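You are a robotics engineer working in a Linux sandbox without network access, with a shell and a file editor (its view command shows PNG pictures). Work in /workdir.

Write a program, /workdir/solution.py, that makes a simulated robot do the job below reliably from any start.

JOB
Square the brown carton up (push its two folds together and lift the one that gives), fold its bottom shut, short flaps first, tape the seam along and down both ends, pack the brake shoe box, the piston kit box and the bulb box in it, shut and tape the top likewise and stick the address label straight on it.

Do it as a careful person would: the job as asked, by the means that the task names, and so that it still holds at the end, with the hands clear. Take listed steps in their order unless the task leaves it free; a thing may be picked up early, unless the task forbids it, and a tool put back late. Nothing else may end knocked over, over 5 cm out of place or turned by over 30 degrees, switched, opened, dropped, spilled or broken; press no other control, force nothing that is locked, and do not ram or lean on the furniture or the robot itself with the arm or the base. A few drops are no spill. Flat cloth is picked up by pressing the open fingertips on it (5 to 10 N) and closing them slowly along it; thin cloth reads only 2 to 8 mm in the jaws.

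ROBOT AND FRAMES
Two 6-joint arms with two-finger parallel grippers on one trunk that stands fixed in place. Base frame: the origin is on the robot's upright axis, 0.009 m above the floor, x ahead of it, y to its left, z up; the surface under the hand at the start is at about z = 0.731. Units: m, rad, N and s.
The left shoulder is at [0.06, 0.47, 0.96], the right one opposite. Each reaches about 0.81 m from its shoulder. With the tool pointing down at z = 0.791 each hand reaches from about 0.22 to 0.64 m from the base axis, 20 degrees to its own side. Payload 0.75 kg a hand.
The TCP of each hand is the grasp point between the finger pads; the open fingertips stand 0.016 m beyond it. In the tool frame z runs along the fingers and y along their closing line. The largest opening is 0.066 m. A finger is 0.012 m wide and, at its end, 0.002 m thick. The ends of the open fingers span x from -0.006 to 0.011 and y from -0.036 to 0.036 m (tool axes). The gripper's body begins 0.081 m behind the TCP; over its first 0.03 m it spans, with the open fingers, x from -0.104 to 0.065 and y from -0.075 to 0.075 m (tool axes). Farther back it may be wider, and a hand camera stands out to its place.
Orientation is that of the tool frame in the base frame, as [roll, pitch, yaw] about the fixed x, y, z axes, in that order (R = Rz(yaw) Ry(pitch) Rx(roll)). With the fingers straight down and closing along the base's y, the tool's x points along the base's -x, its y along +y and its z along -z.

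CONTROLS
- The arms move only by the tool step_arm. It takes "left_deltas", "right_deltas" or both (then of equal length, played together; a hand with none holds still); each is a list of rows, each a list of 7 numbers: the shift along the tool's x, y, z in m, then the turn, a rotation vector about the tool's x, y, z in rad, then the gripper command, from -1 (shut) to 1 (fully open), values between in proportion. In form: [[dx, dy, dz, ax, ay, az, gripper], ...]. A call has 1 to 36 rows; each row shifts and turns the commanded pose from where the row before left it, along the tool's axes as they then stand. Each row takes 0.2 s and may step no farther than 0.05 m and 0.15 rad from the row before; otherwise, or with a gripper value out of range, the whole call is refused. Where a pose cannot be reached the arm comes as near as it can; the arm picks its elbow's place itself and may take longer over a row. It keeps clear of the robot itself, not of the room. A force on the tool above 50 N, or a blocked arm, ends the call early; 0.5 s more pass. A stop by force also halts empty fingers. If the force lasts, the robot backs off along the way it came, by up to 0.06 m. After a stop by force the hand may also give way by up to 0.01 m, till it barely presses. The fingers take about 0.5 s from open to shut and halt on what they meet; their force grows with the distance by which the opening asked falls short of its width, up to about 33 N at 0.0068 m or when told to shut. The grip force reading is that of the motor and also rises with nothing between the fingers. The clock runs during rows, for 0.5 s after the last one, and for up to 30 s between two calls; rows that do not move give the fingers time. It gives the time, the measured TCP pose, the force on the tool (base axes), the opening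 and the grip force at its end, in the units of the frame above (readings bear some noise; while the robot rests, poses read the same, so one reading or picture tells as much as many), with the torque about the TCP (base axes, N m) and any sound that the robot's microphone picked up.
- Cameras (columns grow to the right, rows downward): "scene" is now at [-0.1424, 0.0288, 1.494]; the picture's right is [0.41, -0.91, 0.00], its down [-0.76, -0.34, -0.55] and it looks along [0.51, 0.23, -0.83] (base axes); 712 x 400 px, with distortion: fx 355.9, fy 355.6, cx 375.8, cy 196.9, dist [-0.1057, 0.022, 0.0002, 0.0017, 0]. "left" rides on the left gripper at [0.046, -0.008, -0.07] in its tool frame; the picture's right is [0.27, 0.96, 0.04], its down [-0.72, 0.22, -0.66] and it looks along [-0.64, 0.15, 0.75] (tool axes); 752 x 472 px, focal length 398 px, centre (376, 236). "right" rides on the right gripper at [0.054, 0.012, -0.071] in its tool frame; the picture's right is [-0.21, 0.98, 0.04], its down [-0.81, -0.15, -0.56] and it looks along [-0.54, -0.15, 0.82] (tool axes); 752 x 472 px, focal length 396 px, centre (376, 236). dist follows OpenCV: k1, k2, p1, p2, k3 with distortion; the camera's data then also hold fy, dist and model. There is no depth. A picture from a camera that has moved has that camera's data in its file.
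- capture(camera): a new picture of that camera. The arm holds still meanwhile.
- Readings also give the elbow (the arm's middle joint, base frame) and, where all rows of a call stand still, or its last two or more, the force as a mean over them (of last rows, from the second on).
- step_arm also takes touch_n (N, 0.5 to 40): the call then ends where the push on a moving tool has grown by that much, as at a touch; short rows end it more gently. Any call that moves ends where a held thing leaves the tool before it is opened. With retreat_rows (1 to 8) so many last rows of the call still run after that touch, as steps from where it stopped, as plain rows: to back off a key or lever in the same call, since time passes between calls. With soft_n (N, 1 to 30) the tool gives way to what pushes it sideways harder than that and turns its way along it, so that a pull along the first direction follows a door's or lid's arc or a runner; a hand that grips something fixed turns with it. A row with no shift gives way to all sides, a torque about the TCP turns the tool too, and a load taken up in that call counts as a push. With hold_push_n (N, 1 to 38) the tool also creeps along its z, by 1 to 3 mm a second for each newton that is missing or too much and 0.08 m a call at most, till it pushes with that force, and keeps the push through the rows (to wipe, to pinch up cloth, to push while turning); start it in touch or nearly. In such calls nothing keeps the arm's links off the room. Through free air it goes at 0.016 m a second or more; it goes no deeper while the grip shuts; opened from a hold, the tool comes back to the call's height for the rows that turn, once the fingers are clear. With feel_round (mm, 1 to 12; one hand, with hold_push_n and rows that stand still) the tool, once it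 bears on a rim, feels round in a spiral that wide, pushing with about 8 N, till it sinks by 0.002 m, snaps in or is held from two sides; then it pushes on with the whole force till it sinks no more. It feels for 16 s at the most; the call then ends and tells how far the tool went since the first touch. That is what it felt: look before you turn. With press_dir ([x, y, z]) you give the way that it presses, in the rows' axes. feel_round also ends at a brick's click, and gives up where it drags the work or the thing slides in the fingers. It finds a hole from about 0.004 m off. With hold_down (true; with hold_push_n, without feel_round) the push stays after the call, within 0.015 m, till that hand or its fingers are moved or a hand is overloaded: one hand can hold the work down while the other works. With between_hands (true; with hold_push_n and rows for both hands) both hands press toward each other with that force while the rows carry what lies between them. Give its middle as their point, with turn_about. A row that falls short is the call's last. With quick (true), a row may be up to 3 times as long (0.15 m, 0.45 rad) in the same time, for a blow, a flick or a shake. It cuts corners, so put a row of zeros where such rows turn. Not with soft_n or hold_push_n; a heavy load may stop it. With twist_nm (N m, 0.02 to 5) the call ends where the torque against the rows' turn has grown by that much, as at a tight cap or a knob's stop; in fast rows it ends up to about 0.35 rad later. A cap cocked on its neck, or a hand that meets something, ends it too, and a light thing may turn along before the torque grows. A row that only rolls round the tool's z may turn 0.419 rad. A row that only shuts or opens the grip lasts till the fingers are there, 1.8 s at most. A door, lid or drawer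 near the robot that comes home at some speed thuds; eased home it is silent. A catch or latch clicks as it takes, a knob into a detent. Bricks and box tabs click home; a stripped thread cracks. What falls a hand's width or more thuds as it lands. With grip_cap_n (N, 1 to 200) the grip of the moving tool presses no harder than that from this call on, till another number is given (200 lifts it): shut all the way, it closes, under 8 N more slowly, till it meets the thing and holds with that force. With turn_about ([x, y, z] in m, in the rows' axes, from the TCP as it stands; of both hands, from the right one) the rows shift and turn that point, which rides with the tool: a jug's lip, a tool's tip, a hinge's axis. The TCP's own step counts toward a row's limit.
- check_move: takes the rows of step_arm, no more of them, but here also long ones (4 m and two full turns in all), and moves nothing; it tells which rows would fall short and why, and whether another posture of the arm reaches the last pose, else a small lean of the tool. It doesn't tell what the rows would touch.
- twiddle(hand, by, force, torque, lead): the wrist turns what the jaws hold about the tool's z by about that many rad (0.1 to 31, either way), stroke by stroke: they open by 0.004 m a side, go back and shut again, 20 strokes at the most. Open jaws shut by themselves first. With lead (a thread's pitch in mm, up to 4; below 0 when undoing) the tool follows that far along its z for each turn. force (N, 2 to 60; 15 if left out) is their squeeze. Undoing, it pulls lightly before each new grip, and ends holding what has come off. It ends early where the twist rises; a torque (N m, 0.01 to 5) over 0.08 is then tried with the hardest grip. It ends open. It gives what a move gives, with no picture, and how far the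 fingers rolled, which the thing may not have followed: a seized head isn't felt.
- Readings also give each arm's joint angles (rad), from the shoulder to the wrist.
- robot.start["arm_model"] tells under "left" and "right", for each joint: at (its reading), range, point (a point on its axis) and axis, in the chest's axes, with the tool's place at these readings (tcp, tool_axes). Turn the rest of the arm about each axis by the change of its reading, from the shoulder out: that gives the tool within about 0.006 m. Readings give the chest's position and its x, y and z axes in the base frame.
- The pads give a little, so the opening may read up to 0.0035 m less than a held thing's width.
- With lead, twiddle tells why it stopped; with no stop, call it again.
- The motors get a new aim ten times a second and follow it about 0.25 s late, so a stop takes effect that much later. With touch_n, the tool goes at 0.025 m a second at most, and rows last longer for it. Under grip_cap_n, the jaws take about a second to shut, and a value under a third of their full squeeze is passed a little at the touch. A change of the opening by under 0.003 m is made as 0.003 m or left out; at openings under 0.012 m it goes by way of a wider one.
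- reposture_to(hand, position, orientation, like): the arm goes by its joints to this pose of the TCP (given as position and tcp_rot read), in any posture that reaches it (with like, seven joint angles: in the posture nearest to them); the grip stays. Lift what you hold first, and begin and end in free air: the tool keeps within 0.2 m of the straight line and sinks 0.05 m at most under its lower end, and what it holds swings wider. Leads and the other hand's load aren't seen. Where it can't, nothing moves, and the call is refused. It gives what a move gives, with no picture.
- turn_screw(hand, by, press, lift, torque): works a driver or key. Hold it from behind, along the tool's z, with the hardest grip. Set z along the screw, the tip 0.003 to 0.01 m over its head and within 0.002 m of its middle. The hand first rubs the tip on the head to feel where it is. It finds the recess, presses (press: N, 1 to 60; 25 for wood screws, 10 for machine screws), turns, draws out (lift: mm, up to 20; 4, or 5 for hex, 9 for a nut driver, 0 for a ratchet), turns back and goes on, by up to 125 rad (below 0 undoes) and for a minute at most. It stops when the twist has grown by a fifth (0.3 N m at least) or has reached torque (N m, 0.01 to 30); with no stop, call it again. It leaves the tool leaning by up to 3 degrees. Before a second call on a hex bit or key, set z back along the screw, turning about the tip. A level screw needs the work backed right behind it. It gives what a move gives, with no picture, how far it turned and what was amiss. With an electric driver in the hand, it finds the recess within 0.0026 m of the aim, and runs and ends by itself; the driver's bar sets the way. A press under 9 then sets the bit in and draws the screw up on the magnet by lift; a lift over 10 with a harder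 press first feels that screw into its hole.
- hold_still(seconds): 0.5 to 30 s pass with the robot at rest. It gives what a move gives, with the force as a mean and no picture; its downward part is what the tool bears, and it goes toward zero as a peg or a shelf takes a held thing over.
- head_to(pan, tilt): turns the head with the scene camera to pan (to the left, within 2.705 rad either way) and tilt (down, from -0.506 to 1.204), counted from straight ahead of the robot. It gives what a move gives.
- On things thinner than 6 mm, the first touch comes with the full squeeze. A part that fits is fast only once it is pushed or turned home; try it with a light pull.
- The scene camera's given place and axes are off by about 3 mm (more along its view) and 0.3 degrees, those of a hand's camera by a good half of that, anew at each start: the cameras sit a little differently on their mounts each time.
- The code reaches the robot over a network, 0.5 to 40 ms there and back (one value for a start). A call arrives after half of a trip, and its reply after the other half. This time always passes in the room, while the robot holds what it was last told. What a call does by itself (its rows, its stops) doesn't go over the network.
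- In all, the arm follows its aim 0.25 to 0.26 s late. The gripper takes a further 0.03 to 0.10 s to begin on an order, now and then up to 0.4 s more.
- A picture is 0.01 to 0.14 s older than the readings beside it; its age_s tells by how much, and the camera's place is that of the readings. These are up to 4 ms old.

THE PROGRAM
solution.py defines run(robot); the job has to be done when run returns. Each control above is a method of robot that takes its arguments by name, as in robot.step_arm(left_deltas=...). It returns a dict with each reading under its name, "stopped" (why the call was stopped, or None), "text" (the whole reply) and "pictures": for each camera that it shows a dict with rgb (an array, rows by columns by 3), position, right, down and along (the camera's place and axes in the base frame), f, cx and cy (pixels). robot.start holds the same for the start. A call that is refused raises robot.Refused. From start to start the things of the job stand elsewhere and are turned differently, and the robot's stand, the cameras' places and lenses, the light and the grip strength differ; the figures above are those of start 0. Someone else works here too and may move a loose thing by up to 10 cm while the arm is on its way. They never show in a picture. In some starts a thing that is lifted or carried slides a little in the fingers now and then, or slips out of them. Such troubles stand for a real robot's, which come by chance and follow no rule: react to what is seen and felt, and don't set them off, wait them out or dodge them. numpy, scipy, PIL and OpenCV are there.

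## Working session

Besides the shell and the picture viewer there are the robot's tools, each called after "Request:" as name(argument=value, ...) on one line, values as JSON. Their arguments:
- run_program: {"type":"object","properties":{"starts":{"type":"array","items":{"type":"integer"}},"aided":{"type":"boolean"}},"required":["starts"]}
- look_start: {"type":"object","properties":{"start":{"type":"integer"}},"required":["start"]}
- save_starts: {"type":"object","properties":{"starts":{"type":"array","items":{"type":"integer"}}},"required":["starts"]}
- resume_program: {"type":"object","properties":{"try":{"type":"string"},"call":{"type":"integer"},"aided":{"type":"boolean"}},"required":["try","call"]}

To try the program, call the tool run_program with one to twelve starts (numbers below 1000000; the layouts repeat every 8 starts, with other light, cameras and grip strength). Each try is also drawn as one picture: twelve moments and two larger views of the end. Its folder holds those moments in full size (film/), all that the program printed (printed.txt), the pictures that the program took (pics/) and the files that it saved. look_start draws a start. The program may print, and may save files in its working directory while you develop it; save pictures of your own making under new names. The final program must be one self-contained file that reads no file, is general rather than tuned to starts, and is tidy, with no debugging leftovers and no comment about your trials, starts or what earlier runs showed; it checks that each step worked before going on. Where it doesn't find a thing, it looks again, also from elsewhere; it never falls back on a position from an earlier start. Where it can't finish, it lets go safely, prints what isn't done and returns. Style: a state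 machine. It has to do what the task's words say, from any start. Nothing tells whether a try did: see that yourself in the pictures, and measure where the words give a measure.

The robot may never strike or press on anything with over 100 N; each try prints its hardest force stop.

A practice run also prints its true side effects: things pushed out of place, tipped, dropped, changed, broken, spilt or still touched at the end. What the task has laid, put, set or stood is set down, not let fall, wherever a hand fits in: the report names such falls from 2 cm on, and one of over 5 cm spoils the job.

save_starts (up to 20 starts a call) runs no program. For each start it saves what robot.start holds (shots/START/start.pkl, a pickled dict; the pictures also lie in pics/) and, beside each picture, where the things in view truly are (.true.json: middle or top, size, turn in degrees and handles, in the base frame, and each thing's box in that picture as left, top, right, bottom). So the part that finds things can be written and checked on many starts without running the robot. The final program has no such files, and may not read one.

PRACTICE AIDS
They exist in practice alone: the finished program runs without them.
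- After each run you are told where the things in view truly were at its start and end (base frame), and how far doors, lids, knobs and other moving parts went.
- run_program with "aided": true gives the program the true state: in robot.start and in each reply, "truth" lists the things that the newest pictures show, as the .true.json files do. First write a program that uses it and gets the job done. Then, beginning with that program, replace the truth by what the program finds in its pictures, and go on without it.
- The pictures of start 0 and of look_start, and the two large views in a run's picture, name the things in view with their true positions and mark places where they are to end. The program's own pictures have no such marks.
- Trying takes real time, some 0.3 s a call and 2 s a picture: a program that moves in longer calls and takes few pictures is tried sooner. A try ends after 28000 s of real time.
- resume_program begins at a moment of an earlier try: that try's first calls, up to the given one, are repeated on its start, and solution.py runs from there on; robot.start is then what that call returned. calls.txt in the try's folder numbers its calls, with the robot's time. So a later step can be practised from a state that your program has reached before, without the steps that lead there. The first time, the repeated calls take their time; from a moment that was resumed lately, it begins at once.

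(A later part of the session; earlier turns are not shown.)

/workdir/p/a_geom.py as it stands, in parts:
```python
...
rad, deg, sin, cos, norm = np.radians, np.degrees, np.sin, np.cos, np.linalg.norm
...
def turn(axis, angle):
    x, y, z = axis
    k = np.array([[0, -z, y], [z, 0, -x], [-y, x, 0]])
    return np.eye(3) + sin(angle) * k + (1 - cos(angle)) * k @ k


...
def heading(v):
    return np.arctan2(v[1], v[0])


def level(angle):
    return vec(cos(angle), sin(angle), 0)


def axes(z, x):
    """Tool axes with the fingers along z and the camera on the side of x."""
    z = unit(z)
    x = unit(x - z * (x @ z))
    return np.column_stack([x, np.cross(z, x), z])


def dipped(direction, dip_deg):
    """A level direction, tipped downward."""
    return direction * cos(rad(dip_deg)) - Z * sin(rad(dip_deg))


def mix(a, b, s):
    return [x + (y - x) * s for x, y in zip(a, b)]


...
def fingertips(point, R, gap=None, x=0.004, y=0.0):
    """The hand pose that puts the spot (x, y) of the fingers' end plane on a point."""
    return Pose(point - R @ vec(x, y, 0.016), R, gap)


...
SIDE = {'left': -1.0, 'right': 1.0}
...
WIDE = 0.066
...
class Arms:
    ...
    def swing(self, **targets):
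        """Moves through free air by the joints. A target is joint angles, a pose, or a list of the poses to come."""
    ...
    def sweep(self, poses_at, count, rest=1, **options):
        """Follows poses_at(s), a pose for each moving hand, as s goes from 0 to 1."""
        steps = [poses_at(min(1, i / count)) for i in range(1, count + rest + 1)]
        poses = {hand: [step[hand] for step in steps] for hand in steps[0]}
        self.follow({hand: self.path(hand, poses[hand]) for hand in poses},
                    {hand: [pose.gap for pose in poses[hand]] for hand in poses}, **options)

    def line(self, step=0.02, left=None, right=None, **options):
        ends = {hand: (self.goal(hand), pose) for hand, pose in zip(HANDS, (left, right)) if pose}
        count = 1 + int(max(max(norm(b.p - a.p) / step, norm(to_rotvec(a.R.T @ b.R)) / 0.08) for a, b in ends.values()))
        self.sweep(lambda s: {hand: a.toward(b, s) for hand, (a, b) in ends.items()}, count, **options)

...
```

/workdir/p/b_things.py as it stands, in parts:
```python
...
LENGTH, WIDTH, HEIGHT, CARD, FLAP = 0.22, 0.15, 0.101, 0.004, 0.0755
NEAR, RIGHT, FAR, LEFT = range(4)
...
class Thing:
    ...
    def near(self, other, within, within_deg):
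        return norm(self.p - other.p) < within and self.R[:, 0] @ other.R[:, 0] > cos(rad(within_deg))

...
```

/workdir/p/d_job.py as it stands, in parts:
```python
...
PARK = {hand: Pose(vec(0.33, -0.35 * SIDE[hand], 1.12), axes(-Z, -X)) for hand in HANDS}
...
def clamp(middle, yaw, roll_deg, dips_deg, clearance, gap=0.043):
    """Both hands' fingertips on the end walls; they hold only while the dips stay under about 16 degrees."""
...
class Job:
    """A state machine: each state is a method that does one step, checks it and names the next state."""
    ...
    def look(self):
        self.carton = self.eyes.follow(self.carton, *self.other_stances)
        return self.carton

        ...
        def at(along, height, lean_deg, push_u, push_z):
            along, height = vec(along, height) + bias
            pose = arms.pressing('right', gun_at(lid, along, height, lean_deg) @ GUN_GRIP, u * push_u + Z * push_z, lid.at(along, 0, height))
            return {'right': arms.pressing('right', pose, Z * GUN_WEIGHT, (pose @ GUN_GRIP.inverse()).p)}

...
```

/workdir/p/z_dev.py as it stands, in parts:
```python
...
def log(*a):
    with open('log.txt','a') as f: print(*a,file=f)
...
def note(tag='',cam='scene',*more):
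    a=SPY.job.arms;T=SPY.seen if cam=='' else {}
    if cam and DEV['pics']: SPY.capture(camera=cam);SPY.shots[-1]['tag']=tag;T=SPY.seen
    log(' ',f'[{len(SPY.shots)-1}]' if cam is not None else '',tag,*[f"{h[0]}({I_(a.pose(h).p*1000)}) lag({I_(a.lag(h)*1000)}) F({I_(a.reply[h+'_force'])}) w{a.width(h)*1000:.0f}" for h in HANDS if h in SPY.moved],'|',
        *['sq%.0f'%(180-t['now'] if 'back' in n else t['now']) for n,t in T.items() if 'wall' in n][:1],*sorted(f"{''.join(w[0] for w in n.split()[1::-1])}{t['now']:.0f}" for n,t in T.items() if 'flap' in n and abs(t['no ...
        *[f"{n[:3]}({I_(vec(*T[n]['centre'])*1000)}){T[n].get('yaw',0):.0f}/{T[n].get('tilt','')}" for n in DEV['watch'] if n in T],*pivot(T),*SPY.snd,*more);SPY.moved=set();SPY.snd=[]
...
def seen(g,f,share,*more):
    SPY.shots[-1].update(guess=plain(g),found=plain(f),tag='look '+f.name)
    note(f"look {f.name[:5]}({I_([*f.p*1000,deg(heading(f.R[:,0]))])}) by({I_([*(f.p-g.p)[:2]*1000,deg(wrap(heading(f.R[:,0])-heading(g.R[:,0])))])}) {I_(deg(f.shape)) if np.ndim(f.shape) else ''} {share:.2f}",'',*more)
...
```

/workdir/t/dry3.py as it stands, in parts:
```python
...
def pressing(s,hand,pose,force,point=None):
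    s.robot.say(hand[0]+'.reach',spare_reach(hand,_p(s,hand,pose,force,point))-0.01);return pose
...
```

```bash
cd /workdir && sed -n 371,720p p/d_job.py; cat p/y_dev_exp.py p/z_dev.py
```

```text
            return fingertips(lid.at(-0.052, 0.012, up - 0.016), turn(u, rad(14)) @ axes(dipped(-u, 67), -w), WIDE, y=0.035)

        def roll(a, b):
            arms.sweep(lambda s: {'left': pinch(carton, 'left', FAR, a + (b - a) * s)}, 1 + int(abs(b - a) / 4))

        grip = pinch(carton, 'left', FAR, start, 0.04)
        arms.swing(left=[grip.back(0.08).moved(Z * 0.03), grip, pinch(carton, 'left', FAR, 80)], right=hold(0.14))
        arms.line(left=grip.back(0.05))
        arms.line(left=grip, right=hold(0.06 if start < 25 else 0.14))
        require(0.002 < arms.jaws('left', 0, 15) < 0.007, 'the jaws have missed the far flap')
        if start < 25:
            arms.line(0.005, right=hold(0))
        note('held')  #D
        roll(start, 44)
        note('44')  #D
        arms.line(0.01, right=hold(0.14))
        roll(44, 76)
        arms.swing(right=PARK['right'])
        self.carton = carton.folded(carton.flap_deg(NEAR), 88, 70, 88)
        return 'fold_near'

    def fold_near(self):
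        arms, carton = self.arms, self.look()
        start = carton.flap_deg(NEAR)

        def push(angle_deg, force, off=0.0):
            flap, R = carton.flap(NEAR, rad(angle_deg)), axes(dipped(carton.R[:, 1], 45 + angle_deg / 7), -carton.R[:, 0])
            along, lever = mix((-0.058, 0.063), (-0.008, 0.047), np.interp(angle_deg, [50, 90], [0, 1]))
            return arms.pressing('right', fingertips(flap.at(along, -CARD / 2 - off, lever), R, 0), flap.R[:, 1] * force)

        arms.swing(right=[push(start, 0, 0.05).moved(Z * 0.06), push(90, 0)])
        arms.line(right=push(start, 0, 0.012))
        arms.line(0.005, right=push(start, 3))
        arms.sweep(lambda s: {'right': push(start + (90 - start) * s, 4)}, 18)
        arms.line(0.004, right=push(90, 9))
        note('near', 'scene', round(1000 * (arms.pose('right').p[2] - push(90, 0).p[2])))  #D
        require(abs(arms.pose('right').p[2] - push(90, 0).p[2]) < 0.009, 'the near flap has not come down on the short ones')
        if arms.gap['left'] == 0:
            held, crease = arms.goal('left'), carton.flap(FAR, 0).p
            arms.sweep(lambda s: {'left': nudge(vec(0, 0, 0, *carton.R[:, 0] * rad(-38 * s)), crease) @ held}, 10)
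            arms.jaws('left', 0.03)
            arms.line(left=arms.goal('left').back(0.07))
            arms.line(left=arms.goal('left').moved(Z * 0.06))
        self.carton, self.far_creased = carton.folded(90, 90, 35, 90), True
        return 'hold_flaps'

    def hold_flaps(self):
        """The left hand presses the far flap down again and spreads its fingers over the seam, which frees the right."""
        arms, carton = self.arms, self.look()
        u, start = carton.R[:, 0], carton.flap_deg(FAR)

        def push(angle_deg, force, off=0.0, gap=0.0, lean_deg=12):
            flap, R = carton.flap(FAR, rad(angle_deg)), turn(u, rad(-lean_deg)) @ axes(dipped(u, 62), -Z)
            pose = fingertips(flap.at(0.05, -CARD / 2 - off, 0.047), R, gap, x=0.009, y=gap / 2 + 0.001)
            return arms.pressing('left', pose, flap.R[:, 1] * force)

        arms.swing(left=push(start, 0, 0.012).back(0.08))
        arms.line(left=push(start, 0, 0.012))
        arms.line(0.005, push(start, 1))
        arms.sweep(lambda s: {'left': push(start + (90 - start) * s, 1 + 4 * s)}, 11)
        note('pinned')  #D
        arms.sweep(lambda s: {'left': push(90, 5, 0, 0.052 * s)}, 8)
        note('open')  #D
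        arms.line(0.004, push(90, 14, 0, 0.052, 0))
        note('pressed', 'scene', round(1000 * (arms.pose('left').p[2] - push(90, 0, 0, 0.052, 0).p[2])))  #D
        require(abs(arms.pose('left').p[2] - push(90, 0, 0, 0.052, 0).p[2]) < 0.009, 'the long flaps are not held shut')
        arms.line(0.01, right=arms.pose('right').back(0.05).moved(u * 0.02))
        arms.swing(right=arms.aim['right'] - vec(0.6, 0.1, 0, 0, 0, 0))
        arms.swing(right=PARK['right'])
        self.carton = carton.folded(90, 90, 90, 90)
        return 'take_gun'

    def take_gun(self):
        arms, gun = self.arms, self.eyes.follow(self.gun)
        arms.swing(right=gun_grip(gun, 0.034).back(0.2))
        arms.line(right=gun_grip(gun).back(0.09))
        grip = gun_grip(self.eyes.confirm(gun, 'right'))
        arms.line(right=grip.back(0.05))
        arms.line(0.01, right=grip, rest=2)
        note('around', None)  #D
        require(0.018 < arms.jaws('right', 0) < 0.025, 'the jaws have missed the handle of the tape gun')
        self.gun = Gun((grip @ GUN_GRIP.inverse()).p, grip.R @ GUN_GRIP.R)
        self.gun_place = self.gun_place or self.gun
        arms.sweep(lambda s: {'right': gun_raised(self.gun, s)}, 22)
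        require(arms.width('right') > 0.018, 'the tape gun has slipped out')
        return 'right_gun'

    def right_gun(self):
        """Its weight may have swivelled the gun in the jaws: the hand turns back while the gun's side rests against the carton."""
        arms, carton = self.arms, self.look()
        beside = Pose(carton.at(LENGTH / 2 + CARD + GUN_THICKNESS / 2, -0.02, 0), turn(Z, np.pi / 2) @ carton.R)

        def right(droop_deg, off=0.0, up=0.0):
            gun = gun_at(beside, 0, up, 10).moved(carton.R[:, 0] * off)
            return gun @ nudge(vec(0, 0, 0, 0, -rad(droop_deg), 0), GUN_GRIP.at(0.004, 0, 0.008)) @ GUN_GRIP

        arms.swing(right=[right(MOST_DROOP_DEG, 0.07, 0.04), right(0)])
        arms.line(0.01, right=right(MOST_DROOP_DEG, 0.005))
        note('beside', 'right')  #D
        arms.sweep(lambda s: {'right': arms.pressing('right', right(MOST_DROOP_DEG * (1 - s)), Z * GUN_WEIGHT)}, 16, rest=3)
        note('righted', 'right')  #D
        arms.line(right=right(0, 0.015, 0.01))
        arms.line(right=right(0, 0.02, 0.1))
        return 'tape'

    def tape(self):
        """Rolls up the right end, along the seam and down the left end, and tips the gun onto its blade to cut."""
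        arms, carton = self.arms, self.look()
        lid, u = carton.lid(), carton.R[:, 0]
        end, top = LENGTH / 2 + CARD + ROLLER_RADIUS, ROLLER_RADIUS
        bias, now = np.zeros(2), [end + 0.03, 0.03, -30, 0, 0]

        def at(along, height, lean_deg, push_u, push_z):
            along, height = vec(along, height) + bias
            pose = arms.pressing('right', gun_at(lid, along, height, lean_deg) @ GUN_GRIP, u * push_u + Z * push_z, lid.at(along, 0, height))
            return {'right': arms.pressing('right', pose, Z * GUN_WEIGHT, (pose @ GUN_GRIP.inverse()).p)}

        def roll(*key, step=0.005, rest=1, feel=None):
            count = 1 + int(max(norm(np.subtract(key, now)[:2]) / step, abs(key[2] - now[2]) / 3))
            arms.sweep(lambda s: at(*mix(now, key, s)), count, rest)
            now[:] = key
            roller = lid.R.T @ ((arms.pose('right') @ GUN_GRIP.inverse()).at(*GUN_ROLLER) - lid.p)
            TAPE.append(f"{I_([key[0]*1000, key[1]*1000])}>{I_(roller * 1000 - vec(key[0], 0, key[1]) * 1000)}{'!' * (arms.width('right') > 0.0226)}{''.join(w[0] for w in ' '.join(SPY.snd).split())}"); SPY.snd = []  #D
            if feel is not None:
                bias[feel] = roller[2 * feel] - key[feel]
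                require(abs(bias[feel]) < 0.02, 'the roller does not find the carton')

        arms.swing(right=[gun_at(lid, *key) @ GUN_GRIP for key in (now[:3], (end, -0.04, -42), (0, 0, 10), (-end, -0.04, 60))])
        note('ready', 'right')  #D
        roll(end + 0.015, -0.041, -42, 0, 0, step=0.015)
        arms.heard = ''
        for height, force in ((-0.041, 5.5), (-0.039, 6.5), (-0.035, 7)):
            if 'rip' not in arms.heard:
                roll(end, height, -42, -force, 0, rest=4, feel=0)
        roll(end, -0.022, -42, -6, 0, rest=2, feel=0)
        roll(end, -0.002, -42, -6, 0, rest=2)
        roll(end - 0.003, top + 0.008, -32, -3, 0)
        bias[0] /= 2
        roll(end - 0.016, top + 0.006, -26, -1, 0)
        roll(end - 0.024, top, -22, 0, -6, feel=1)
        roll(0.07, top, -15, 0, -6, feel=1)
        arms.line(0.01, left=arms.pose('left').moved(Z * 0.04 - u * 0.01))
        arms.swing(left=steady(lid, 0.03))
        arms.line(0.005, left=arms.pressing('left', steady(lid, 0), -Z * 16))
        note('hold')  #D
        roll(0, top, 8, 0, -6, feel=1)
        roll(-0.06, top, 25, 0, -6, feel=1)
        roll(-0.105, top, 40, 0, -5, feel=1)
        bias[0] = 0
        roll(-end - 0.004, top - 0.003, 52, 0, -3)
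        roll(-end - 0.004, -0.015, 62, 0, 0)
        roll(-end, -0.016, 62, 5.5, 0, rest=3, feel=0)
        roll(-end, -0.036, 62, 5.5, 0, rest=2, feel=0)
        roll(-end, -0.054, 59, 5.5, 0, rest=3)
        note('end')  #D
        roll(-end, -0.053, 35, 4, 0)
        roll(-end - 0.025, -0.05, 25, 0, 0)
        roll(-end - 0.04, 0.06, 15, 0, 0, step=0.012)
        roll(0.1, 0.1, 0, 0, 0, step=0.02)
        arms.line(0.01, left=steady(lid, 0.05))
        return 'put_gun'

    def put_gun(self):
        arms, self.gun = self.arms, self.gun_place
        arms.swing(left=PARK['left'], right=gun_raised(self.gun, 1))
        arms.sweep(lambda s: {'right': gun_raised(self.gun, 1 - s)}, 22, rest=2)
        arms.jaws('right', 0.034)
        self.gun_place = None
        arms.line(right=gun_grip(self.gun).back(0.2))
        arms.swing(right=PARK['right'])
        return 'check_tape'

    def check_tape(self):
        arms, lid = self.arms, self.look().lid()
        on_top = tape_runs(self.eyes.view(), lid.at(-0.102, 0, 0), lid.at(0.102, 0, 0), lid.R[:, 1])
        edges = {hand: lid.at(SIDE[hand] * (LENGTH / 2 + CARD), 0, 0) for hand in HANDS}
        arms.swing(**{hand: viewing(hand, edges[hand] - Z * 0.03, aside_deg, 38, 0, 0.22) for hand, aside_deg in zip(HANDS, (0, 50))})
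        on_ends = [tape_runs(self.eyes.view(hand), edge - Z * 0.01, edge - Z * 0.032, lid.R[:, 1]) for hand, edge in edges.items()]
        arms.swing(**PARK)
        require(on_top and all(on_ends), 'the tape does not run along the whole seam and down both ends')
        self.steps_done += 1
        return 'take_label' if self.upright else 'tip_over'

    def tip_over(self):
        self.carry(REST_PLACE, (60, 12, 12, 0), (-30, 12, 12, 0.03),
                   lambda carton: clamp(carton.at(0, -0.036, -0.026), heading(carton.R[:, 0]), 80, (12, 12), 0.01).items())
        return 'set_upright'

    def set_upright(self):
        def needs(carton):
            carton = replace(carton, R=carton.R * (1, -1, -1))
            return [('left', box_slot(carton, -1, self.boxes[0], height)) for height in (0.075, CROSSING)]

        self.carry(PACK_PLACE, (80, 12, 12, 0.036), (-10, 13, 13, 0.026), needs)
        self.carton = Carton(self.carton.p, self.carton.R * (1, -1, -1), vec(np.pi - self.carton.shape[0], 0, 0, 0, 0, np.pi / 2))
        self.upright, self.far_creased = True, False
        return 'pick_box'

    def pick_box(self):
        """Takes the nearest box; one that cannot be taken as it must be held in the carton is first brought closer."""
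        if not self.boxes:
            self.steps_done = 3
            return 'shift'
        arms, carton = self.arms, self.look()
        self.boxes = sorted((self.eyes.follow(box, masks=carton.solids()) for box in self.boxes), key=lambda box: box.p[0])
        box = self.boxes[0]
        blocks = self.blocks(but=box) + carton.blocks()
        direct = [(way, lean, *box.hold) for lean in range(0, 7 if box.size[1] > 0.048 else 13, 2) for way in (1, -1)]
        by_end = [(way, lean, box.size[0] - 0.022, 0.013, dip) for lean in range(0, 29, 2) for dip in (65, 80, 55, 45) for way in (1, -1)]
        grips = {manner: box_grip(box, *manner) for manner in direct + by_end}
        manner = max(grips, key=lambda key: min(0.001, room('left', grips[key], blocks), spare_reach('left', grips[key].back(0.1)) - 0.006))
        log('room', room('left', box_grip(box, *manner), blocks), manner)  #D
        arms.swing(left=[grips[manner].back(0.1) @ nudge(vec(0, 0, 0, 0, rad(11), 0), -Z * HAND), grips[manner]])
        box = self.boxes[0] = self.eyes.confirm(box, 'left', 0.02)
        grip = box_grip(box, *manner)
        arms.line(left=grip.back(0.05))
        arms.line(0.01, left=grip, rest=2)
        note('around', None)  #D
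        require(abs(arms.jaws('left', 0, 8.5) - box.size[1]) < 0.009, f'the jaws have missed the {box.name}')
        self.taken_at = grip
        note('grip', 'left')  #D
        if manner not in direct:
            return 'fetch_box'
        arms.line(0.008, left=arms.goal('left').back(0.03).moved(Z * 0.04))
        note('lifted', 'left')  #D
        return 'place_box'

    def fetch_box(self):
        """Slides the held box to the nearest free spot at which it can be taken for packing."""
        arms, box, grip = self.arms, self.boxes[0], self.arms.goal('left')
        blocks = self.blocks(but=box) + self.carton.blocks()

        def merit(change):
            way = [box.varied(change * s).solids()[0] for s in (0.2, 0.4, 0.6, 0.8, 1)]
            moved = box.varied(change)
            margins = [min(distance(hull, block), distance(block, hull)) for hull in way for block in blocks]
            margins += [room('left', box_grip(moved, 1, 0, *box.hold), blocks), (moved.p - self.table.p) @ self.table.R[:, 0] - 0.05]
            return min(*margins, 0.01) - 0.01 * norm(change * (1, 1, 1, 0.1))

        change = max((vec(x, y, 0, 0) for x in np.arange(-0.24, 0.01, 0.03) for y in np.arange(-0.06, 0.13, 0.03)), key=merit)
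        log('fetch', change, merit(change))  #D
        arms.line(0.008, left=grip.moved(change[:3] + Z * 0.002))
        arms.jaws('left', WIDE)
        self.boxes[0], self.taken_at = box.varied(change), None
        arms.line(0.01, left=arms.goal('left').back(0.09))
        arms.swing(left=PARK['left'])
        return 'pick_box'

    def place_box(self):
        arms, carton, box = self.arms, self.look(), self.boxes[0]
        slot = (0, -1, 1)[len(self.boxes) - 1]
        outside = box_slot(carton, slot, box, CROSSING).moved(carton.R @ vec(-0.22, 0.05, 0))

        def move(a, b, count, rest=1):
            arms.sweep(lambda s: {'left': box_slot(carton, slot, box, a + (b - a) * s)}, count, rest)

        def check():
            require(abs(arms.width('left') - box.size[1]) < 0.009, f'the {box.name} has slipped')
            require(norm(arms.lag('left')) < 0.014, f'the {box.name} has caught on something')
            self.eyes.confirm(carton)

        arms.swing(left=outside)
        arms.line(left=box_slot(carton, slot, box, CROSSING))
        check()
        note('over', 'left')  #D
        move(CROSSING, 0.04, 16)
        check()
        move(0.04, 0, 8, 3)
        check()
        note('down', 'left')  #D
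        arms.jaws('left', arms.width('left') + 0.009)
        self.boxes, self.taken_at = self.boxes[1:], None
        move(0, CROSSING, 18)
        arms.line(left=outside)
        arms.swing(left=PARK['left'])
        return 'pick_box'

    def shift(self):
        """Brings the carton to where both hands can fold and tape it."""
        self.carry(WORK_PLACE if self.upright else STAND_PLACE, *SHIFTING, self.work_needs)
        return self.next_fold()

    def next_fold(self):
        if min(self.carton.flap_deg(LEFT), self.carton.flap_deg(RIGHT)) < 45:
            return 'fold_short' if self.upright else 'true_up'
        return 'fold_near' if self.far_creased else 'fold_far'

    def check_place(self):
        """After a trouble in folding or taping: the flaps have sprung back, and the carton may have been moved."""
        self.carton = self.carton.sprung_back()
        return self.next_fold() if self.look().near(self.set_at, 0.025, 12) else 'shift'

    def take_label(self):
        arms, carton = self.arms, self.look()
        self.label = label = self.inspect('left', self.eyes.follow(self.label, masks=carton.solids()))
        along = label.R[:, 0]
        grips = [fingertips(label.at(0.014 - LABEL_LENGTH / 2, 0, 0), axes(dipped(turn(Z, skew) @ along, 18), turn(Z, skew) @ label.R[:, 1] * way), 0.02, x=0)
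                 for skew in rad([0, -12, -24]) for way in (1, -1)]
        grip = max(grips, key=lambda grip: min(0.01, *(room('left', grip.back(back), carton.blocks()) for back in (0, 0.06, 0.12))))
        arms.swing(left=[grip.back(0.06).moved(Z * 0.1), grip])
        arms.line(left=grip.back(0.04))
        note('before', 'left')  #D
        arms.line(0.006, left=grip)
        arms.jaws('left', 0)
        self.taken_at = grip = replace(grip, gap=0)
        arms.line(0.006, left=grip.back(0.085).moved(Z * 0.025))
        arms.line(0.01, left=grip.back(0.135).moved(Z * 0.1))
        note('pulled', 'left')  #D
        return 'lay_label'

    def lay_label(self):
        """Sets the label's drooping end on the lid and brings the pinched end down in an arc."""
        arms, lid = self.arms, self.look().lid()
        u, R = lid.R[:, 0], lid.R @ turn(Y, rad(4)) @ self.label.R.T @ self.taken_at.R

        def left(angle_deg, gap=0.0):
            return fingertips(lid.at(LABEL_LENGTH / 2 - 0.1 * cos(rad(angle_deg)), 0, 0.005 + 0.1 * sin(rad(angle_deg))), R, gap, x=0)

        arms.swing(left=left(35).moved(Z * 0.04))
        note('over', 'left')  #D
        arms.line(0.01, left=left(35).moved(Z * 0.01))
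        arms.sweep(lambda s: {'left': left(35 * (1 - s))}, 15)
        arms.jaws('left', 0.008)
        self.taken_at = None
        arms.line(0.004, left=left(0, 0.008).moved(-u * 0.03))
        arms.line(left=left(0, 0.008).moved(-u * 0.08 + Z * 0.08))
        return 'rub_label'

    def rub_label(self):
        arms, lid = self.arms, self.look().lid()
        spots = [fingertips(lid.at(along, 0, 0), axes(dipped(lid.R[:, 0], 50), -Z), 0.04, x=0.009) for along in np.linspace(0.047, -0.047, 6)]
        arms.swing(left=spots[-1].moved(Z * 0.06))
        for spot in spots:
            arms.line(left=spot.moved(Z * 0.012))
            arms.line(0.006, left=arms.pressing('left', spot, -Z * 9), rest=2)
            arms.line(0.01, left=spot.moved(Z * 0.015))
        arms.line(left=spots[-1].moved(Z * 0.08))
        arms.swing(**PARK)
        return 'done'



def exp(self):
    arms=self.arms;home=self.look()
    for flat,gap,dip,lever in ((1,WIDE,10,0.045),(1,WIDE,0,0.045),(0,0,8,0.069),(0,0,0,0.045),(1,0,10,0.045),(1,WIDE,10,0.066),(1,WIDE,-8,0.045),(0,0,-8,0.045)):
        carton=self.look();u, w = carton.R[:, 0], carton.R[:, 1]
        def push(off, up=0.0):
            poses={}
            for hand, side, camera in (('left', LEFT, 1), ('right', RIGHT, -1)):
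                flap, R = carton.flap(side, 0), axes(dipped(-SIDE[hand] * u, dip), -Z if flat else w * camera)
                poses[hand] = fingertips(flap.at(0, -CARD / 2 - off, lever) + Z * up, R, gap)
            return poses
        arms.swing(**push(0.05, 0.02))
        arms.line(**push(0.01));arms.line(0.003, **push(-0.002),rest=2);note((flat,gap,dip,lever))
        arms.line(0.002, **push(-0.006),rest=3);note('in')
        arms.line(0.004,**push(0.01));arms.line(**push(0.05,0.02));arms.swing(**PARK)
        c=self.look()
        def hands(s,cl,up=0,f=0):
            p,yaw=mix((c.at(0,0,0.01+up),heading(c.R[:,0])),(home.at(0,0,0.01+up),heading(home.R[:,0])),s)
            return {h:arms.pressing(h,P,-SIDE[h]*level(yaw)*f) for h,P in clamp(p,yaw,0,(10,10),cl,WIDE).items()}
        arms.swing(**hands(0,0.04,0.1));arms.line(**hands(0,0.02));arms.line(0.003,**hands(0,0));arms.line(0.003,**hands(0,0,0,8));arms.sweep(lambda s:hands(s,0,0,8),10,2)
        arms.line(0.003,**hands(1,0));arms.line(0.005,**hands(1,0.02));arms.line(**hands(1,0.04,0.1));arms.swing(**PARK);self.carton=home
    return 'done'
Job.exp=exp
import pickle, base64, traceback, time, zlib
np.set_printoptions(precision=4,suppress=True,linewidth=200)
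DEVOFF={0:[[0.32,0,-0.45,-0.54,1.11,-2.83],[-1.31,-0.1,-0.1,3.11,0.6,-1.52]],3:[[0.56,-0.14,0.57,-0.97,-1.76,-2.38],[0.9,-0.33,0.94,-0.86,-3.14,3.08]]}
def log(*a):
    with open('log.txt','a') as f: print(*a,file=f)
I_=lambda v:','.join(str(int(round(x))) for x in v)
class Spy:
    def __init__(s,robot): s.r=robot;s.start=robot.start;s.Refused=robot.Refused;s.n=DEV['call'];s.shots=[];s.T={};s.seen={};s.moved=set();s.saves=[];s.trace=[];s.job=None;s.snd=[]
    def __getattr__(s,name):
        def f(**k):
            r=getattr(s.r,name)(**k);s.n+=1
            if name=='capture':
                a=s.job.arms;p=dict(r['pictures'][k['camera']]);p['rgb']=cv2.imencode('.png',p['rgb'])[1].ravel()
                s.shots.append(dict(cam=k['camera'],tag=s.job.state,pic=p,off=dict(a.offset),seat=plain(a.seat),err=dict(s.job.eyes.mount_error),job=plain({k:v for k,v in s.job.__dict__.items() if k not in('arms','eyes')}),r={k:v for k,v in {**a.reply,**r}.items() if k not in('pictures','truth')},truth=r.get('truth'),n=s.n))
                s.seen={t['name'].replace('brown carton ',''):t for t in r.get('truth') or []};s.T.update(s.seen)
            else:
                s.moved|={h for h in HANDS if h+'_deltas' in k}
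                s.trace.append((s.n,s.job.state,{h:(s.job.arms.aim[h]-s.job.arms.offset[h],s.job.arms.command(h),s.job.arms.lead[h],0,h+'_deltas' in k) for h in HANDS},{k:v for k,v in r.items() if k not in('pictures','truth')}))
                if r.get('stopped'): log('  STOP',s.n,r['stopped'])
                s.snd+=[l[7:] for l in r['text'].split('\n') if l.startswith('heard')]
                ex=[l for l in r['text'].split('\n') if not any(k in l for k in('time_s','_position','tcp_rot','_force','mean force','torque:','gripper_w','joint angles','elbow:','chest','head pan','joints allow','stops so','stopped in','heard'))]
                if ex and name!='check_move': log('  note',s.n,ex)
            return r
        return f
def note(tag='',cam='scene',*more):
    a=SPY.job.arms;T=SPY.seen if cam=='' else {}
    if cam and DEV['pics']: SPY.capture(camera=cam);SPY.shots[-1]['tag']=tag;T=SPY.seen
    log(' ',f'[{len(SPY.shots)-1}]' if cam is not None else '',tag,*[f"{h[0]}({I_(a.pose(h).p*1000)}) lag({I_(a.lag(h)*1000)}) F({I_(a.reply[h+'_force'])}) w{a.width(h)*1000:.0f}" for h in HANDS if h in SPY.moved],'|',
        *['sq%.0f'%(180-t['now'] if 'back' in n else t['now']) for n,t in T.items() if 'wall' in n][:1],*sorted(f"{''.join(w[0] for w in n.split()[1::-1])}{t['now']:.0f}" for n,t in T.items() if 'flap' in n and abs(t['now'])>1.5 and not(SPY.job.upright and 'bottom' in n and t['now']>88)),
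        *[f"{n[:3]}({I_(vec(*T[n]['centre'])*1000)}){T[n].get('yaw',0):.0f}/{T[n].get('tilt','')}" for n in DEV['watch'] if n in T],*pivot(T),*SPY.snd,*more);SPY.moved=set();SPY.snd=[]
def pivot(T):
    a=SPY.job.arms;t=T.get('red tape gun')
    if t and SPY.job.gun_place is not None:
        h=(a.pose('right')@GUN_GRIP.inverse()).R.T@(vec(*t['centre'])-vec(*t['handles'][0]));yield 'droop%.0f'%deg(np.arctan2(-h[2],h[0]))
def seen(g,f,share,*more):
    SPY.shots[-1].update(guess=plain(g),found=plain(f),tag='look '+f.name)
    note(f"look {f.name[:5]}({I_([*f.p*1000,deg(heading(f.R[:,0]))])}) by({I_([*(f.p-g.p)[:2]*1000,deg(wrap(heading(f.R[:,0])-heading(g.R[:,0])))])}) {I_(deg(f.shape)) if np.ndim(f.shape) else ''} {share:.2f}",'',*more)
TAPE=[]
def checkpoint(job):
    if TAPE: log('  roll',*TAPE);TAPE.clear()
    d={k:v for k,v in job.__dict__.items() if k not in('arms','eyes')}
    SPY.saves.append((job.state,SPY.n,pickle.dumps((plain(d),plain({k:v for k,v in job.arms.__dict__.items() if k not in('robot','reply')}),plain({k:v for k,v in job.eyes.__dict__.items() if k not in('robot','arms')}),SPY.T)),{k:v for k,v in job.arms.reply.items() if k!='pictures'}))
    log(f"== {len(SPY.saves)-1} {job.state} call {SPY.n} t={job.arms.reply['time_s']:.0f}")
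    if len(SPY.saves)>DEV['count'] or sum(job.troubles.values())>DEV['troubles'] or (len(SPY.saves)>1 and job.state==DEV['stop']): raise KeyboardInterrupt
def plain(v):
    if hasattr(v,'__dataclass_fields__'): return ('@',type(v).__name__,plain(v.__dict__))
    if isinstance(v,dict): return {k:plain(x) for k,x in v.items()}
    return [plain(x) for x in v] if isinstance(v,list) else v
def rich(v):
    if isinstance(v,tuple) and len(v)==3 and isinstance(v[0],str) and v[0]=='@': return globals()[v[1]](**rich(v[2]))
    if isinstance(v,dict): return {k:rich(x) for k,x in v.items()}
    return [rich(x) for x in v] if isinstance(v,list) else v
def run(robot):
    global SPY
    SPY=Spy(robot);job=SPY.job=Job(SPY)
    if DEV['saved']:
        a,b,c,SPY.T=pickle.loads(base64.b64decode(DEV['saved']));job.__dict__.update(rich(a));job.arms.__dict__.update(rich(b));job.eyes.__dict__.update(rich(c))
    if DEV['state']: job.state=DEV['state']
    job.troubles=Counter()
    try: job.run()
    except KeyboardInterrupt: pass
    except Exception: log(traceback.format_exc()[-700:]);print('EXCEPTION')
    pickle.dump(SPY.shots,open('log.pkl','wb'));pickle.dump((SPY.saves,SPY.trace),open('saves.pkl','wb'))
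```

```bash
cd /workdir && cat runs/095_start23/log.txt | cut -c1-210 && cat mk2 && cat ed.py
```

```text
== 0 exp call 104 t=190
  [0] look carto(406,-92,858,-66) by(1,2,1) 87,0,3,3,-2,1 0.92 | sq87 bro(335,-119,860)-66/90
  [1] look carto(407,-92,858,-66) by(0,0,0) 87,0,3,3,-2,1 0.92 | sq87 bro(335,-119,860)-66/90
  [2] (1, 0.066, 10, 0.045) l(355,23,958) lag(0,1,-2) F(-6,7,4) w66 r(457,-210,955) lag(0,2,1) F(12,0,-3) w66 | sq90 bl3 br3 bro(337,-123,860)-66/90
  [3] in l(357,20,959) lag(-1,0,-2) F(-5,9,3) w66 r(457,-207,955) lag(0,2,1) F(12,-2,-2) w66 | sq90 bl7 br7 bro(337,-123,860)-66/90
  [4] look carto(406,-91,858,-65) by(0,1,1) 87,0,5,3,0,1 0.91 l(331,350,1120) lag(-1,0,0) F(2,-2,-4) w66 r(329,-349,1121) lag(1,-1,-1) F(8,3,6) w66 | sq87 bro(335,-118,860)-65/90
  [5] look carto(406,-92,858,-65) by(0,0,1) 87,0,5,3,0,1 0.91 l(331,350,1120) lag(-1,0,0) F(2,-2,-5) w66 r(330,-350,1120) lag(0,0,0) F(6,3,3) w66 | sq88 bro(335,-120,860)-65/90
  [6] (1, 0.066, 0, 0.045) l(351,24,955) lag(1,0,-1) F(-5,8,4) w66 r(461,-209,951) lag(0,1,3) F(12,0,-5) w66 | sq90 bl2 br2 bro(337,-124,860)-65/90
  [7] in l(354,20,954) lag(0,0,-1) F(-6,9,4) w66 r(461,-208,950) lag(-2,3,4) F(13,-2,-5) w66 | sq90 bl6 br6 bro(337,-125,860)-65/90
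  [8] look carto(406,-92,858,-64) by(0,0,1) 87,0,5,3,-1,1 0.91 l(330,350,1121) lag(0,0,-1) F(1,-1,-5) w66 r(329,-349,1119) lag(1,-1,1) F(7,1,5) w66 | sq88 bro(336,-122,860)-64/90
  [9] look carto(407,-92,858,-65) by(1,1,1) 87,0,5,3,-1,1 0.91 l(331,350,1120) lag(-1,0,0) F(1,-1,-4) w66 r(331,-349,1119) lag(-1,-1,1) F(7,4,4) w66 | sq88 bro(336,-120,860)-65/90
  [10] (0, 0, 8, 0.069) l(349,21,978) lag(0,1,-2) F(-5,7,2) w0 r(465,-207,973) lag(0,1,3) F(10,1,-3) w0 | sq87 bl3 br2 bro(336,-120,860)-65/90
  [11] in l(351,18,977) lag(0,1,-1) F(-5,8,3) w0 r(464,-203,973) lag(-1,1,3) F(10,-1,-3) w0 | sq87 bl5 br5 bro(337,-120,860)-65/90
  [12] look carto(409,-92,858,-65) by(1,0,0) 87,0,5,3,0,0 0.90 l(329,351,1121) lag(1,-1,-1) F(2,-1,-5) w0 r(330,-348,1119) lag(0,-2,1) F(8,4,4) w0 | sq87 bro(337,-120,860)-65/90
  [13] look carto(405,-92,858,-65) by(-1,0,1) 87,0,5,3,-1,1 0.91 l(330,350,1120) lag(0,0,0) F(3,-1,-4) w66 r(330,-349,1117) lag(0,-1,3) F(7,3,3) w66 | sq88 bro(334,-120,860)-65/90
  [14] (0, 0, 0, 0.045) l(348,22,952) lag(-1,0,-2) F(-4,8,3) w0 r(464,-207,947) lag(-1,0,2) F(11,0,-3) w0 | sq87 bl3 br2 bro(334,-121,860)-65/90
  [15] in l(350,19,952) lag(-1,-1,-2) F(-5,9,4) w0 r(464,-205,948) lag(-2,2,2) F(12,-1,-4) w0 | sq87 bl7 br5 bro(335,-122,860)-65/90
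  [16] look carto(406,-92,858,-64) by(1,0,1) 86,0,5,3,0,0 0.91 l(330,350,1122) lag(0,0,-2) F(2,-1,-4) w0 r(330,-349,1119) lag(0,-1,1) F(8,3,6) w0 | sq87 bro(334,-120,860)-64/90
  [17] look carto(405,-92,858,-65) by(-1,1,1) 87,0,5,3,-1,1 0.91 l(331,352,1121) lag(-1,-2,-1) F(0,-1,-4) w66 r(330,-349,1118) lag(0,-1,2) F(8,3,6) w66 | sq88 bro(334,-120,860)-65/90
  [18] (1, 0, 10, 0.045) l(351,23,958) lag(0,1,-2) F(-5,7,3) w0 r(460,-209,952) lag(-1,2,4) F(12,0,-3) w0 | sq87 bl4 br2 bro(334,-120,860)-65/90
  [19] in l(353,20,958) lag(0,-1,-1) F(-6,9,2) w0 r(460,-206,953) lag(-2,3,4) F(12,-1,-4) w0 | sq87 bl7 br6 bro(335,-120,860)-65/90
  [20] look carto(406,-92,858,-65) by(1,0,0) 86,0,5,3,-1,1 0.92 l(330,349,1121) lag(0,1,-1) F(3,-2,-3) w0 r(330,-349,1118) lag(0,-1,2) F(6,2,3) w0 | sq86 bro(335,-118,860)-65/90
  [21] look carto(406,-92,858,-65) by(-1,0,1) 87,0,5,3,-1,1 0.91 l(330,351,1120) lag(0,-1,0) F(2,-1,-5) w66 r(329,-349,1118) lag(1,-1,2) F(7,3,6) w66 | sq88 bro(335,-120,860)-65/90
  [22] (1, 0.066, 10, 0.066) l(350,23,979) lag(1,0,-1) F(-5,7,2) w66 r(460,-207,973) lag(0,0,4) F(12,0,-3) w66 | sq88 bl3 br3 bro(336,-121,860)-65/90
  [23] in l(353,19,978) lag(0,0,-1) F(-5,7,2) w66 r(458,-205,973) lag(0,1,5) F(12,0,-3) w66 | sq89 bl6 br5 bro(337,-123,860)-65/90
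  [24] look carto(406,-90,858,-64) by(1,2,1) 87,0,5,3,0,1 0.90 l(331,350,1121) lag(-1,0,-1) F(2,-2,-5) w66 r(330,-349,1118) lag(0,-1,2) F(7,3,6) w66 | sq88 bro(335,-120,860)-64/90
  [25] look carto(406,-91,858,-65) by(0,1,1) 87,0,5,3,0,1 0.91 l(332,349,1121) lag(-2,1,-1) F(2,-1,-4) w66 r(330,-348,1118) lag(0,-2,2) F(6,3,6) w66 | sq88 bro(335,-119,860)-65/90
  [26] (1, 0.066, -8, 0.045) l(352,25,952) lag(-1,0,0) F(-5,8,4) w66 r(462,-209,947) lag(-1,1,5) F(10,-1,-5) w66 | sq89 bl4 br3 bro(337,-123,860)-65/90
  [27] in l(353,22,952) lag(0,0,0) F(-5,9,4) w66 r(462,-207,947) lag(-3,3,5) F(10,-3,-5) w66 | sq89 bl8 br7 bro(337,-123,860)-64/90
  [28] look carto(406,-90,858,-63) by(0,1,1) 87,0,5,3,0,0 0.90 l(330,350,1120) lag(0,0,0) F(1,-2,-4) w66 r(329,-349,1118) lag(1,-1,2) F(8,3,5) w66 | sq88 bro(336,-120,860)-64/90
  [29] look carto(405,-92,858,-65) by(-1,0,1) 87,0,5,3,-1,1 0.92 l(329,350,1122) lag(1,0,-2) F(2,-1,-4) w66 r(331,-347,1117) lag(-1,-3,3) F(8,3,5) w66 | sq88 bro(334,-120,860)-65/90
  [30] (0, 0, -8, 0.045) l(348,21,948) lag(0,1,-1) F(-4,8,5) w0 r(464,-206,943) lag(-1,0,4) F(10,-2,-5) w0 | sq87 bl4 br3 bro(335,-121,860)-65/90
  [31] in l(350,19,948) lag(-1,-1,-1) F(-5,9,4) w0 r(465,-205,944) lag(-3,3,4) F(10,-2,-4) w0 | sq87 bl7 br6 bro(336,-121,860)-65/90
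  [32] look carto(406,-92,858,-64) by(1,0,1) 87,0,5,3,-1,1 0.90 l(331,350,1122) lag(-1,0,-2) F(2,-1,-5) w0 r(331,-348,1118) lag(-1,-2,2) F(8,3,6) w0 | sq87 bro(335,-120,860)-64/90
== 1 done call 329 t=654
#!/usr/bin/env python3
# mk2 [-r RUN -i SAVE] [-state S] [-stop S] [-n count] [-w watch,..] [-q] [-final]
import argparse,glob,pickle,base64,re
ap=argparse.ArgumentParser()
for o in('-r','-state','-stop'): ap.add_argument(o)
ap.add_argument('-i',type=int,default=-1);ap.add_argument('-n',type=int,default=999);ap.add_argument('-t',type=int,default=0);ap.add_argument('-w',default='brown carton');ap.add_argument('-q',action='store_true');ap.add_argument('-final',action='store_true')
a=ap.parse_args();F=sorted(glob.glob('/workdir/p/*.py'))
if a.final: s=''.join(l for f in F if 'dev' not in f for l in open(f) if not l.rstrip().endswith('#D')).rstrip()+'\n'
else:
    D=dict(troubles=a.t,call=0,saved=None,state=a.state,stop=a.stop,count=a.n,watch=a.w.split(','),pics=not a.q,reply=None)
    if a.r:
        run=sorted(glob.glob('/workdir/runs/'+a.r+'*'))[-1];st,n,blob,r=pickle.load(open(run+'/saves.pkl','rb'))[0][a.i]
        D.update(call=n,saved=base64.b64encode(blob).decode());pickle.dump(r,open('/tmp/reply.pkl','wb'));print('resume',run.split('/')[-1],'call',n,st)
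    s=''.join(open(f).read() for f in F)+f'DEV={D!r}\n'
open('/workdir/solution.py','w').write(s);compile(s,'solution.py','exec')
def ed(f,*pairs):
    f='/workdir/p/'+f;s=open(f).read()
    for a,b in zip(pairs[::2],pairs[1::2]):
        assert s.count(a)==1,(s.count(a),a);s=s.replace(a,b)
    open(f,'w').write(s)
def put(f,text):
    "replace the def (or class) that text begins with, up to the next one at the same level"
    import re
    f='/workdir/p/'+f;s=open(f).read();text=text.strip('\n');head=re.match(r' *(def|class) \w+[(:]',text).group(0);ind=len(head)-len(head.lstrip())
    assert s.count('\n'+head)==1,head
    i=s.index('\n'+head)+1;m=re.search(r'\n+(?=\n {0,%d}\S)'%ind,s[i:]);j=i+m.start() if m else len(s.rstrip('\n'))
    open(f,'w').write(s[:i]+text+s[j:])
```

```bash
cd /workdir && for r in 093_start23 093_start20 093_start21 093_start22; do echo $r; grep -A9 -m1 "true_up" runs/$r/log.txt | cut -c1-220; done
```

```text
093_start23
== 4 true_up call 90 t=161
  [36] look carto(406,-94,858,-67) by(0,0,0) 75,4,2,2,-2,1 0.91 | sq76 add(654,95,808)-104/0
  [37] true l(356,25,876) lag(-2,-3,3) F(-4,9,-4) w66 r(455,-215,873) lag(-5,11,3) F(9,-7,-3) w66 | sq93 add(654,95,808)-104/0
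== 5 fold_short call 104 t=190
  [38] look carto(407,-92,858,-66) by(1,2,1) 87,0,3,3,-2,1 0.92 l(329,350,1121) lag(1,0,-1) F(3,-2,-3) w66 r(328,-350,1120) lag(2,0,0) F(7,3,6) w66 | sq87 add(654,95,808)-104/0
  [39] 35 l(357,-3,951) lag(0,-1,-1) F(-4,8,1) w0 r(451,-178,948) lag(2,0,2) F(12,3,-2) w0 | sq64 add(654,95,808)-104/0
  [40] 65 l(365,-20,937) lag(0,0,-3) F(-6,10,-1) w0 r(445,-163,933) lag(1,0,2) F(6,2,-2) w0 | sq65 add(654,95,808)-104/0
  [41] 100 l(370,-27,913) lag(-2,0,-4) F(-7,10,-1) w0 r(445,-159,912) lag(-1,0,-3) F(1,0,3) w0 | sq64 br2
  [42] 142 l(370,-17,905) lag(-6,3,-22) F(-6,13,10) w0 r(455,-171,904) lag(-4,-1,-20) F(0,-5,25) w0 | sq63 br3 add(654,95,808)-104/0
== 6 fold_far call 123 t=228
093_start20
== 4 true_up call 94 t=161
  [38] look carto(379,-94,872,-69) by(0,0,0) 74,2,0,1,0,1 0.88 | sq75 add(685,166,820)-104/0
  [39] true l(333,27,889) lag(-1,-3,4) F(-6,14,-4) w66 r(424,-216,886) lag(-4,9,3) F(5,-10,-4) w66 | sq92 add(685,166,820)-104/0
== 5 fold_short call 108 t=191
  [40] look carto(380,-94,872,-69) by(1,0,1) 89,-1,1,1,-1,1 0.87 l(330,350,1121) lag(0,0,-1) F(1,-2,-3) w66 r(329,-349,1122) lag(1,-1,-2) F(2,0,-3) w66 | sq90 add(685,166,820)-104/0
  [41] 35 l(334,-3,964) lag(2,-1,0) F(-5,9,1) w0 r(421,-184,962) lag(0,1,2) F(1,-2,-5) w0 | sq51 bf-2 bl7 add(685,166,820)-104/0
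  [42] 65 l(343,-20,950) lag(0,0,-2) F(-7,10,-1) w0 r(415,-166,948) lag(0,-2,1) F(2,1,-4) w0 | sq62 bl6 add(685,166,820)-104/0
  [43] 100 l(347,-28,933) lag(-1,1,-12) F(-8,12,4) w0 r(414,-161,925) lag(-1,-2,-2) F(-5,-4,2) w0 | sq61 bl6
  [44] 142 l(347,-17,915) lag(-4,3,-19) F(-6,13,9) w0 r(423,-169,918) lag(-4,-8,-20) F(-5,-6,21) w0 | sq57 bf-2 bl7 tf-2
== 6 fold_far call 127 t=232
093_start21
== 4 true_up call 93 t=161
  [38] look carto(388,-79,872,-70) by(0,0,0) 76,-2,2,3,0,0 0.92 | sq76 add(741,217,822)-128/0
  [39] true l(343,43,888) lag(-1,-3,4) F(-6,11,-4) w66 r(434,-200,887) lag(-6,8,2) F(5,-8,-3) w66 | sq93 add(741,217,822)-128/0
== 5 fold_short call 107 t=191
  [40] look carto(388,-78,872,-69) by(0,1,1) 88,-1,2,2,-1,0 0.90 l(329,349,1121) lag(1,1,-1) F(0,0,-5) w66 r(329,-351,1120) lag(1,1,0) F(8,4,6) w66 | sq89 add(741,217,822)-128/0
  [41] 35 l(345,15,968) lag(0,-2,-4) F(-5,12,3) w0 r(435,-175,964) lag(-6,7,0) F(2,-6,-3) w0 | sq88 bl32 br33 add(741,217,822)-128/0
  [42] 65 l(352,-4,954) lag(-1,0,-6) F(-7,11,2) w0 r(430,-156,952) lag(-7,5,-3) F(4,-5,1) w0 | sq87 bl64 br65 add(741,217,822)-128/0
  [43] 100 l(355,-11,930) lag(-1,1,-8) F(-8,11,3) w0 r(426,-149,930) lag(-5,2,-6) F(-6,-8,5) w0 | sq87 bl99 br103 add(741,217,822)-128/0
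  [44] 142 l(353,-2,904) lag(-1,4,-8) F(-5,7,0) w0 r(427,-157,903) lag(0,-4,-6) F(-7,-4,3) w0 | sq88 bl140 br145 add(741,217,822)-128/0
== 6 fold_far call 126 t=232
093_start22grep: runs/093_start22/log.txt: No such file or directory
```

```bash
cd /workdir && cat > p/y_dev_exp.py <<'EOF'

def exp(self):
    arms=self.arms;home=self.look()
    def sq():
        return [(180-t['now'] if 'back' in n else t['now']) for n,t in SPY.seen.items() if 'wall' in n][0]
    for flat,gap,dip,lever,lean,aside in ((1,WIDE,10,0.045,0,0),(1,WIDE,0,0.045,0,0),(1,WIDE,8,0.06,0,0),(1,0,10,0.045,0,0),(0,0,0,0.045,0,0),(0,0,0,0.045,10,0),(0,0,4,0.045,-6,0.004)):
        carton=self.look();u, w = carton.R[:, 0], carton.R[:, 1]
        def push(a,off=0, up=0.0):
            poses={}
            for hand, side, camera in (('left', LEFT, 1), ('right', RIGHT, -1)):
                flap, R = carton.flap(side, rad(a)), turn(u, rad(lean * camera)) @ axes(dipped(-SIDE[hand] * u, dip+a), -Z if flat else w * camera)
                poses[hand] = fingertips(flap.at(0, -CARD / 2 - off, lever) + Z * up- w * camera *aside, R, gap)
            return poses
        arms.swing(**push(0,0.05, 0.02))
        arms.line(**push(0,0.01));arms.line(0.003, **push(0),rest=2);log((flat,gap,dip,lever,lean,aside))
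        for a,b in ((0,12),(12,20),(20,28),(28,36),(36,46)):
            arms.sweep(lambda s:push(a+(b-a)*s),4);note(b)
            if sq()<78: break
        arms.sweep(lambda s:push(b*(1-s)),10)
        arms.line(0.004,**push(0,0.01));arms.line(**push(0,0.05,0.02));arms.swing(**PARK)
        c=self.look()
        def hands(s,cl,up=0,f=0):
            p,yaw=mix((c.at(0,0,0.01+up),heading(c.R[:,0])),(home.at(0,0,0.01+up),heading(home.R[:,0])),s)
            return {h:arms.pressing(h,P,-SIDE[h]*level(yaw)*f) for h,P in clamp(p,yaw,0,(10,10),cl,WIDE).items()}
        if c.shape[0]<rad(85) or not c.near(home,.01,4):
            arms.swing(**hands(0,0.04,0.1));arms.line(**hands(0,0.02));arms.line(0.003,**hands(0,0));arms.line(0.003,**hands(0,0,0,8));arms.sweep(lambda s:hands(s,0,0,8),10,2)
            arms.line(0.003,**hands(1,0));arms.line(0.005,**hands(1,0.02));arms.line(**hands(1,0.04,0.1));arms.swing(**PARK);self.carton=home
    return 'done'
Job.exp=exp
EOF
./mk2 -r 093_start23 -i 5 -state exp
```

```text
resume 093_start23 call 104 fold_short
```

Request:
resume_program(try="093_start23", call=104, aided=true)

```text
start 23: the program ran to its end; ended at 218 s after 17 calls; force stops 0; side effects: none; picture: runs/096_start23/film.png
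truly, at the start (base frame, m): brown carton middle [0.45, -0.101, 0.735], turned -104.0 degrees; brake shoe box middle [0.383, 0.111, 0.753], turned -89.0 degrees; brown carton inside top [0.406, -0.091, 0.812], turned -104.0 degrees; piston kit box middle [0.535, 0.115, 0.755], turned 61.0 degrees; bulb box middle [0.459, 0.134, 0.751], turned 67.0 degrees; address label middle [0.654, 0.095, 0.808], turned -104.0 degrees; brown carton back bottom flap middle [0.327, -0.225, 0.744], turned to 0.0 degrees (shut 90.0, open 0.0); brown carton left bottom flap middle [0.376, -0.047, 0.742], turned to 0.0 degrees (shut 90.0, open 0.0); brown carton front bottom flap middle [0.363, -0.08, 0.735], turned to 0.0 degrees (shut 90.0, open 0.0); brown carton back wall middle [0.413, -0.247, 0.744], turned to 178.0 degrees (shut 90.0, open 0.0); brown carton left wall middle [0.458, -0.067, 0.742], turned to 2.0 degrees (shut 90.0, open 0.0); brown carton back top flap middle [0.499, -0.269, 0.744], turned to 0.0 degrees (shut 90.0, open 0.0); brown carton front top flap middle [0.536, -0.123, 0.735], turned to 0.0 degrees (shut 90.0, open 0.0); brown carton left top flap middle [0.54, -0.088, 0.742], turned to 0.0 degrees (shut 90.0, open 0.0); label feeder middle [0.679, 0.088, 0.771], turned -104.0 degrees
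truly, at the end (base frame, m): brown carton middle [0.316, -0.134, 0.86], turned -41.0 degrees; brake shoe box middle [0.383, 0.111, 0.753], turned -89.0 degrees; brown carton inside top [0.366, -0.076, 0.904], turned -41.0 degrees; piston kit box middle [0.535, 0.115, 0.755], turned 61.0 degrees; bulb box middle [0.459, 0.134, 0.751], turned 67.0 degrees; address label middle [0.654, 0.095, 0.808], turned -104.0 degrees; brown carton front bottom flap middle [0.316, -0.134, 0.948], turned to 0.0 degrees (shut 90.0, open 0.0); brown carton right bottom flap middle [0.469, -0.174, 0.944], turned to 1.5 degrees (shut 90.0, open 0.0); brown carton right wall middle [0.469, -0.175, 0.86], turned to 65.5 degrees (shut 90.0, open 0.0); brown carton back bottom flap middle [0.455, -0.068, 0.948], turned to 0.0 degrees (shut 90.0, open 0.0); brown carton left bottom flap middle [0.302, -0.028, 0.944], turned to 1.5 degrees (shut 90.0, open 0.0); brown carton back wall middle [0.455, -0.068, 0.86], turned to 114.5 degrees (shut 90.0, open 0.0); brown carton front top flap middle [0.316, -0.133, 0.771], turned to 0.5 degrees (shut 90.0, open 0.0); brown carton right top flap middle [0.469, -0.175, 0.775], turned to 0.0 degrees (shut 90.0, open 0.0); brown carton left wall middle [0.302, -0.027, 0.86], turned to 65.5 degrees (shut 90.0, open 0.0); red tape gun middle [0.413, -0.524, 0.762], turned -116.0 degrees
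truly, parts that move: brown carton back bottom flap turns from 90 (shut) to 0 (open) degrees: 0 at the start, 0 to 0 on the way, 0 at the end; brown carton left bottom flap turns from 90 (shut) to 0 (open) degrees: 0 at the start, 0 to 3.1 on the way, 1.5 at the end; brown carton front bottom flap turns from 90 (shut) to 0 (open) degrees: 0 at the start, 0 to 0 on the way, 0 at the end; brown carton back wall turns from 90 (shut) to 0 (open) degrees: 178 at the start, 91.8 to 178 on the way, 114.5 at the end; brown carton left wall turns from 90 (shut) to 0 (open) degrees: 2 at the start, 2 to 88.2 on the way, 65.5 at the end; brown carton back top flap turns from 90 (shut) to 0 (open) degrees: 0 at the start, 0 to 0.1 on the way, 0.1 at the end; brown carton front top flap turns from 90 (shut) to 0 (open) degrees: 0 at the start, 0 to 0.5 on the way, 0.5 at the end; brown carton left top flap turns from 90 (shut) to 0 (open) degrees: 0 at the start, 0 to 0 on the way, -0 at the end
exp: the right hand cannot reach that far
```

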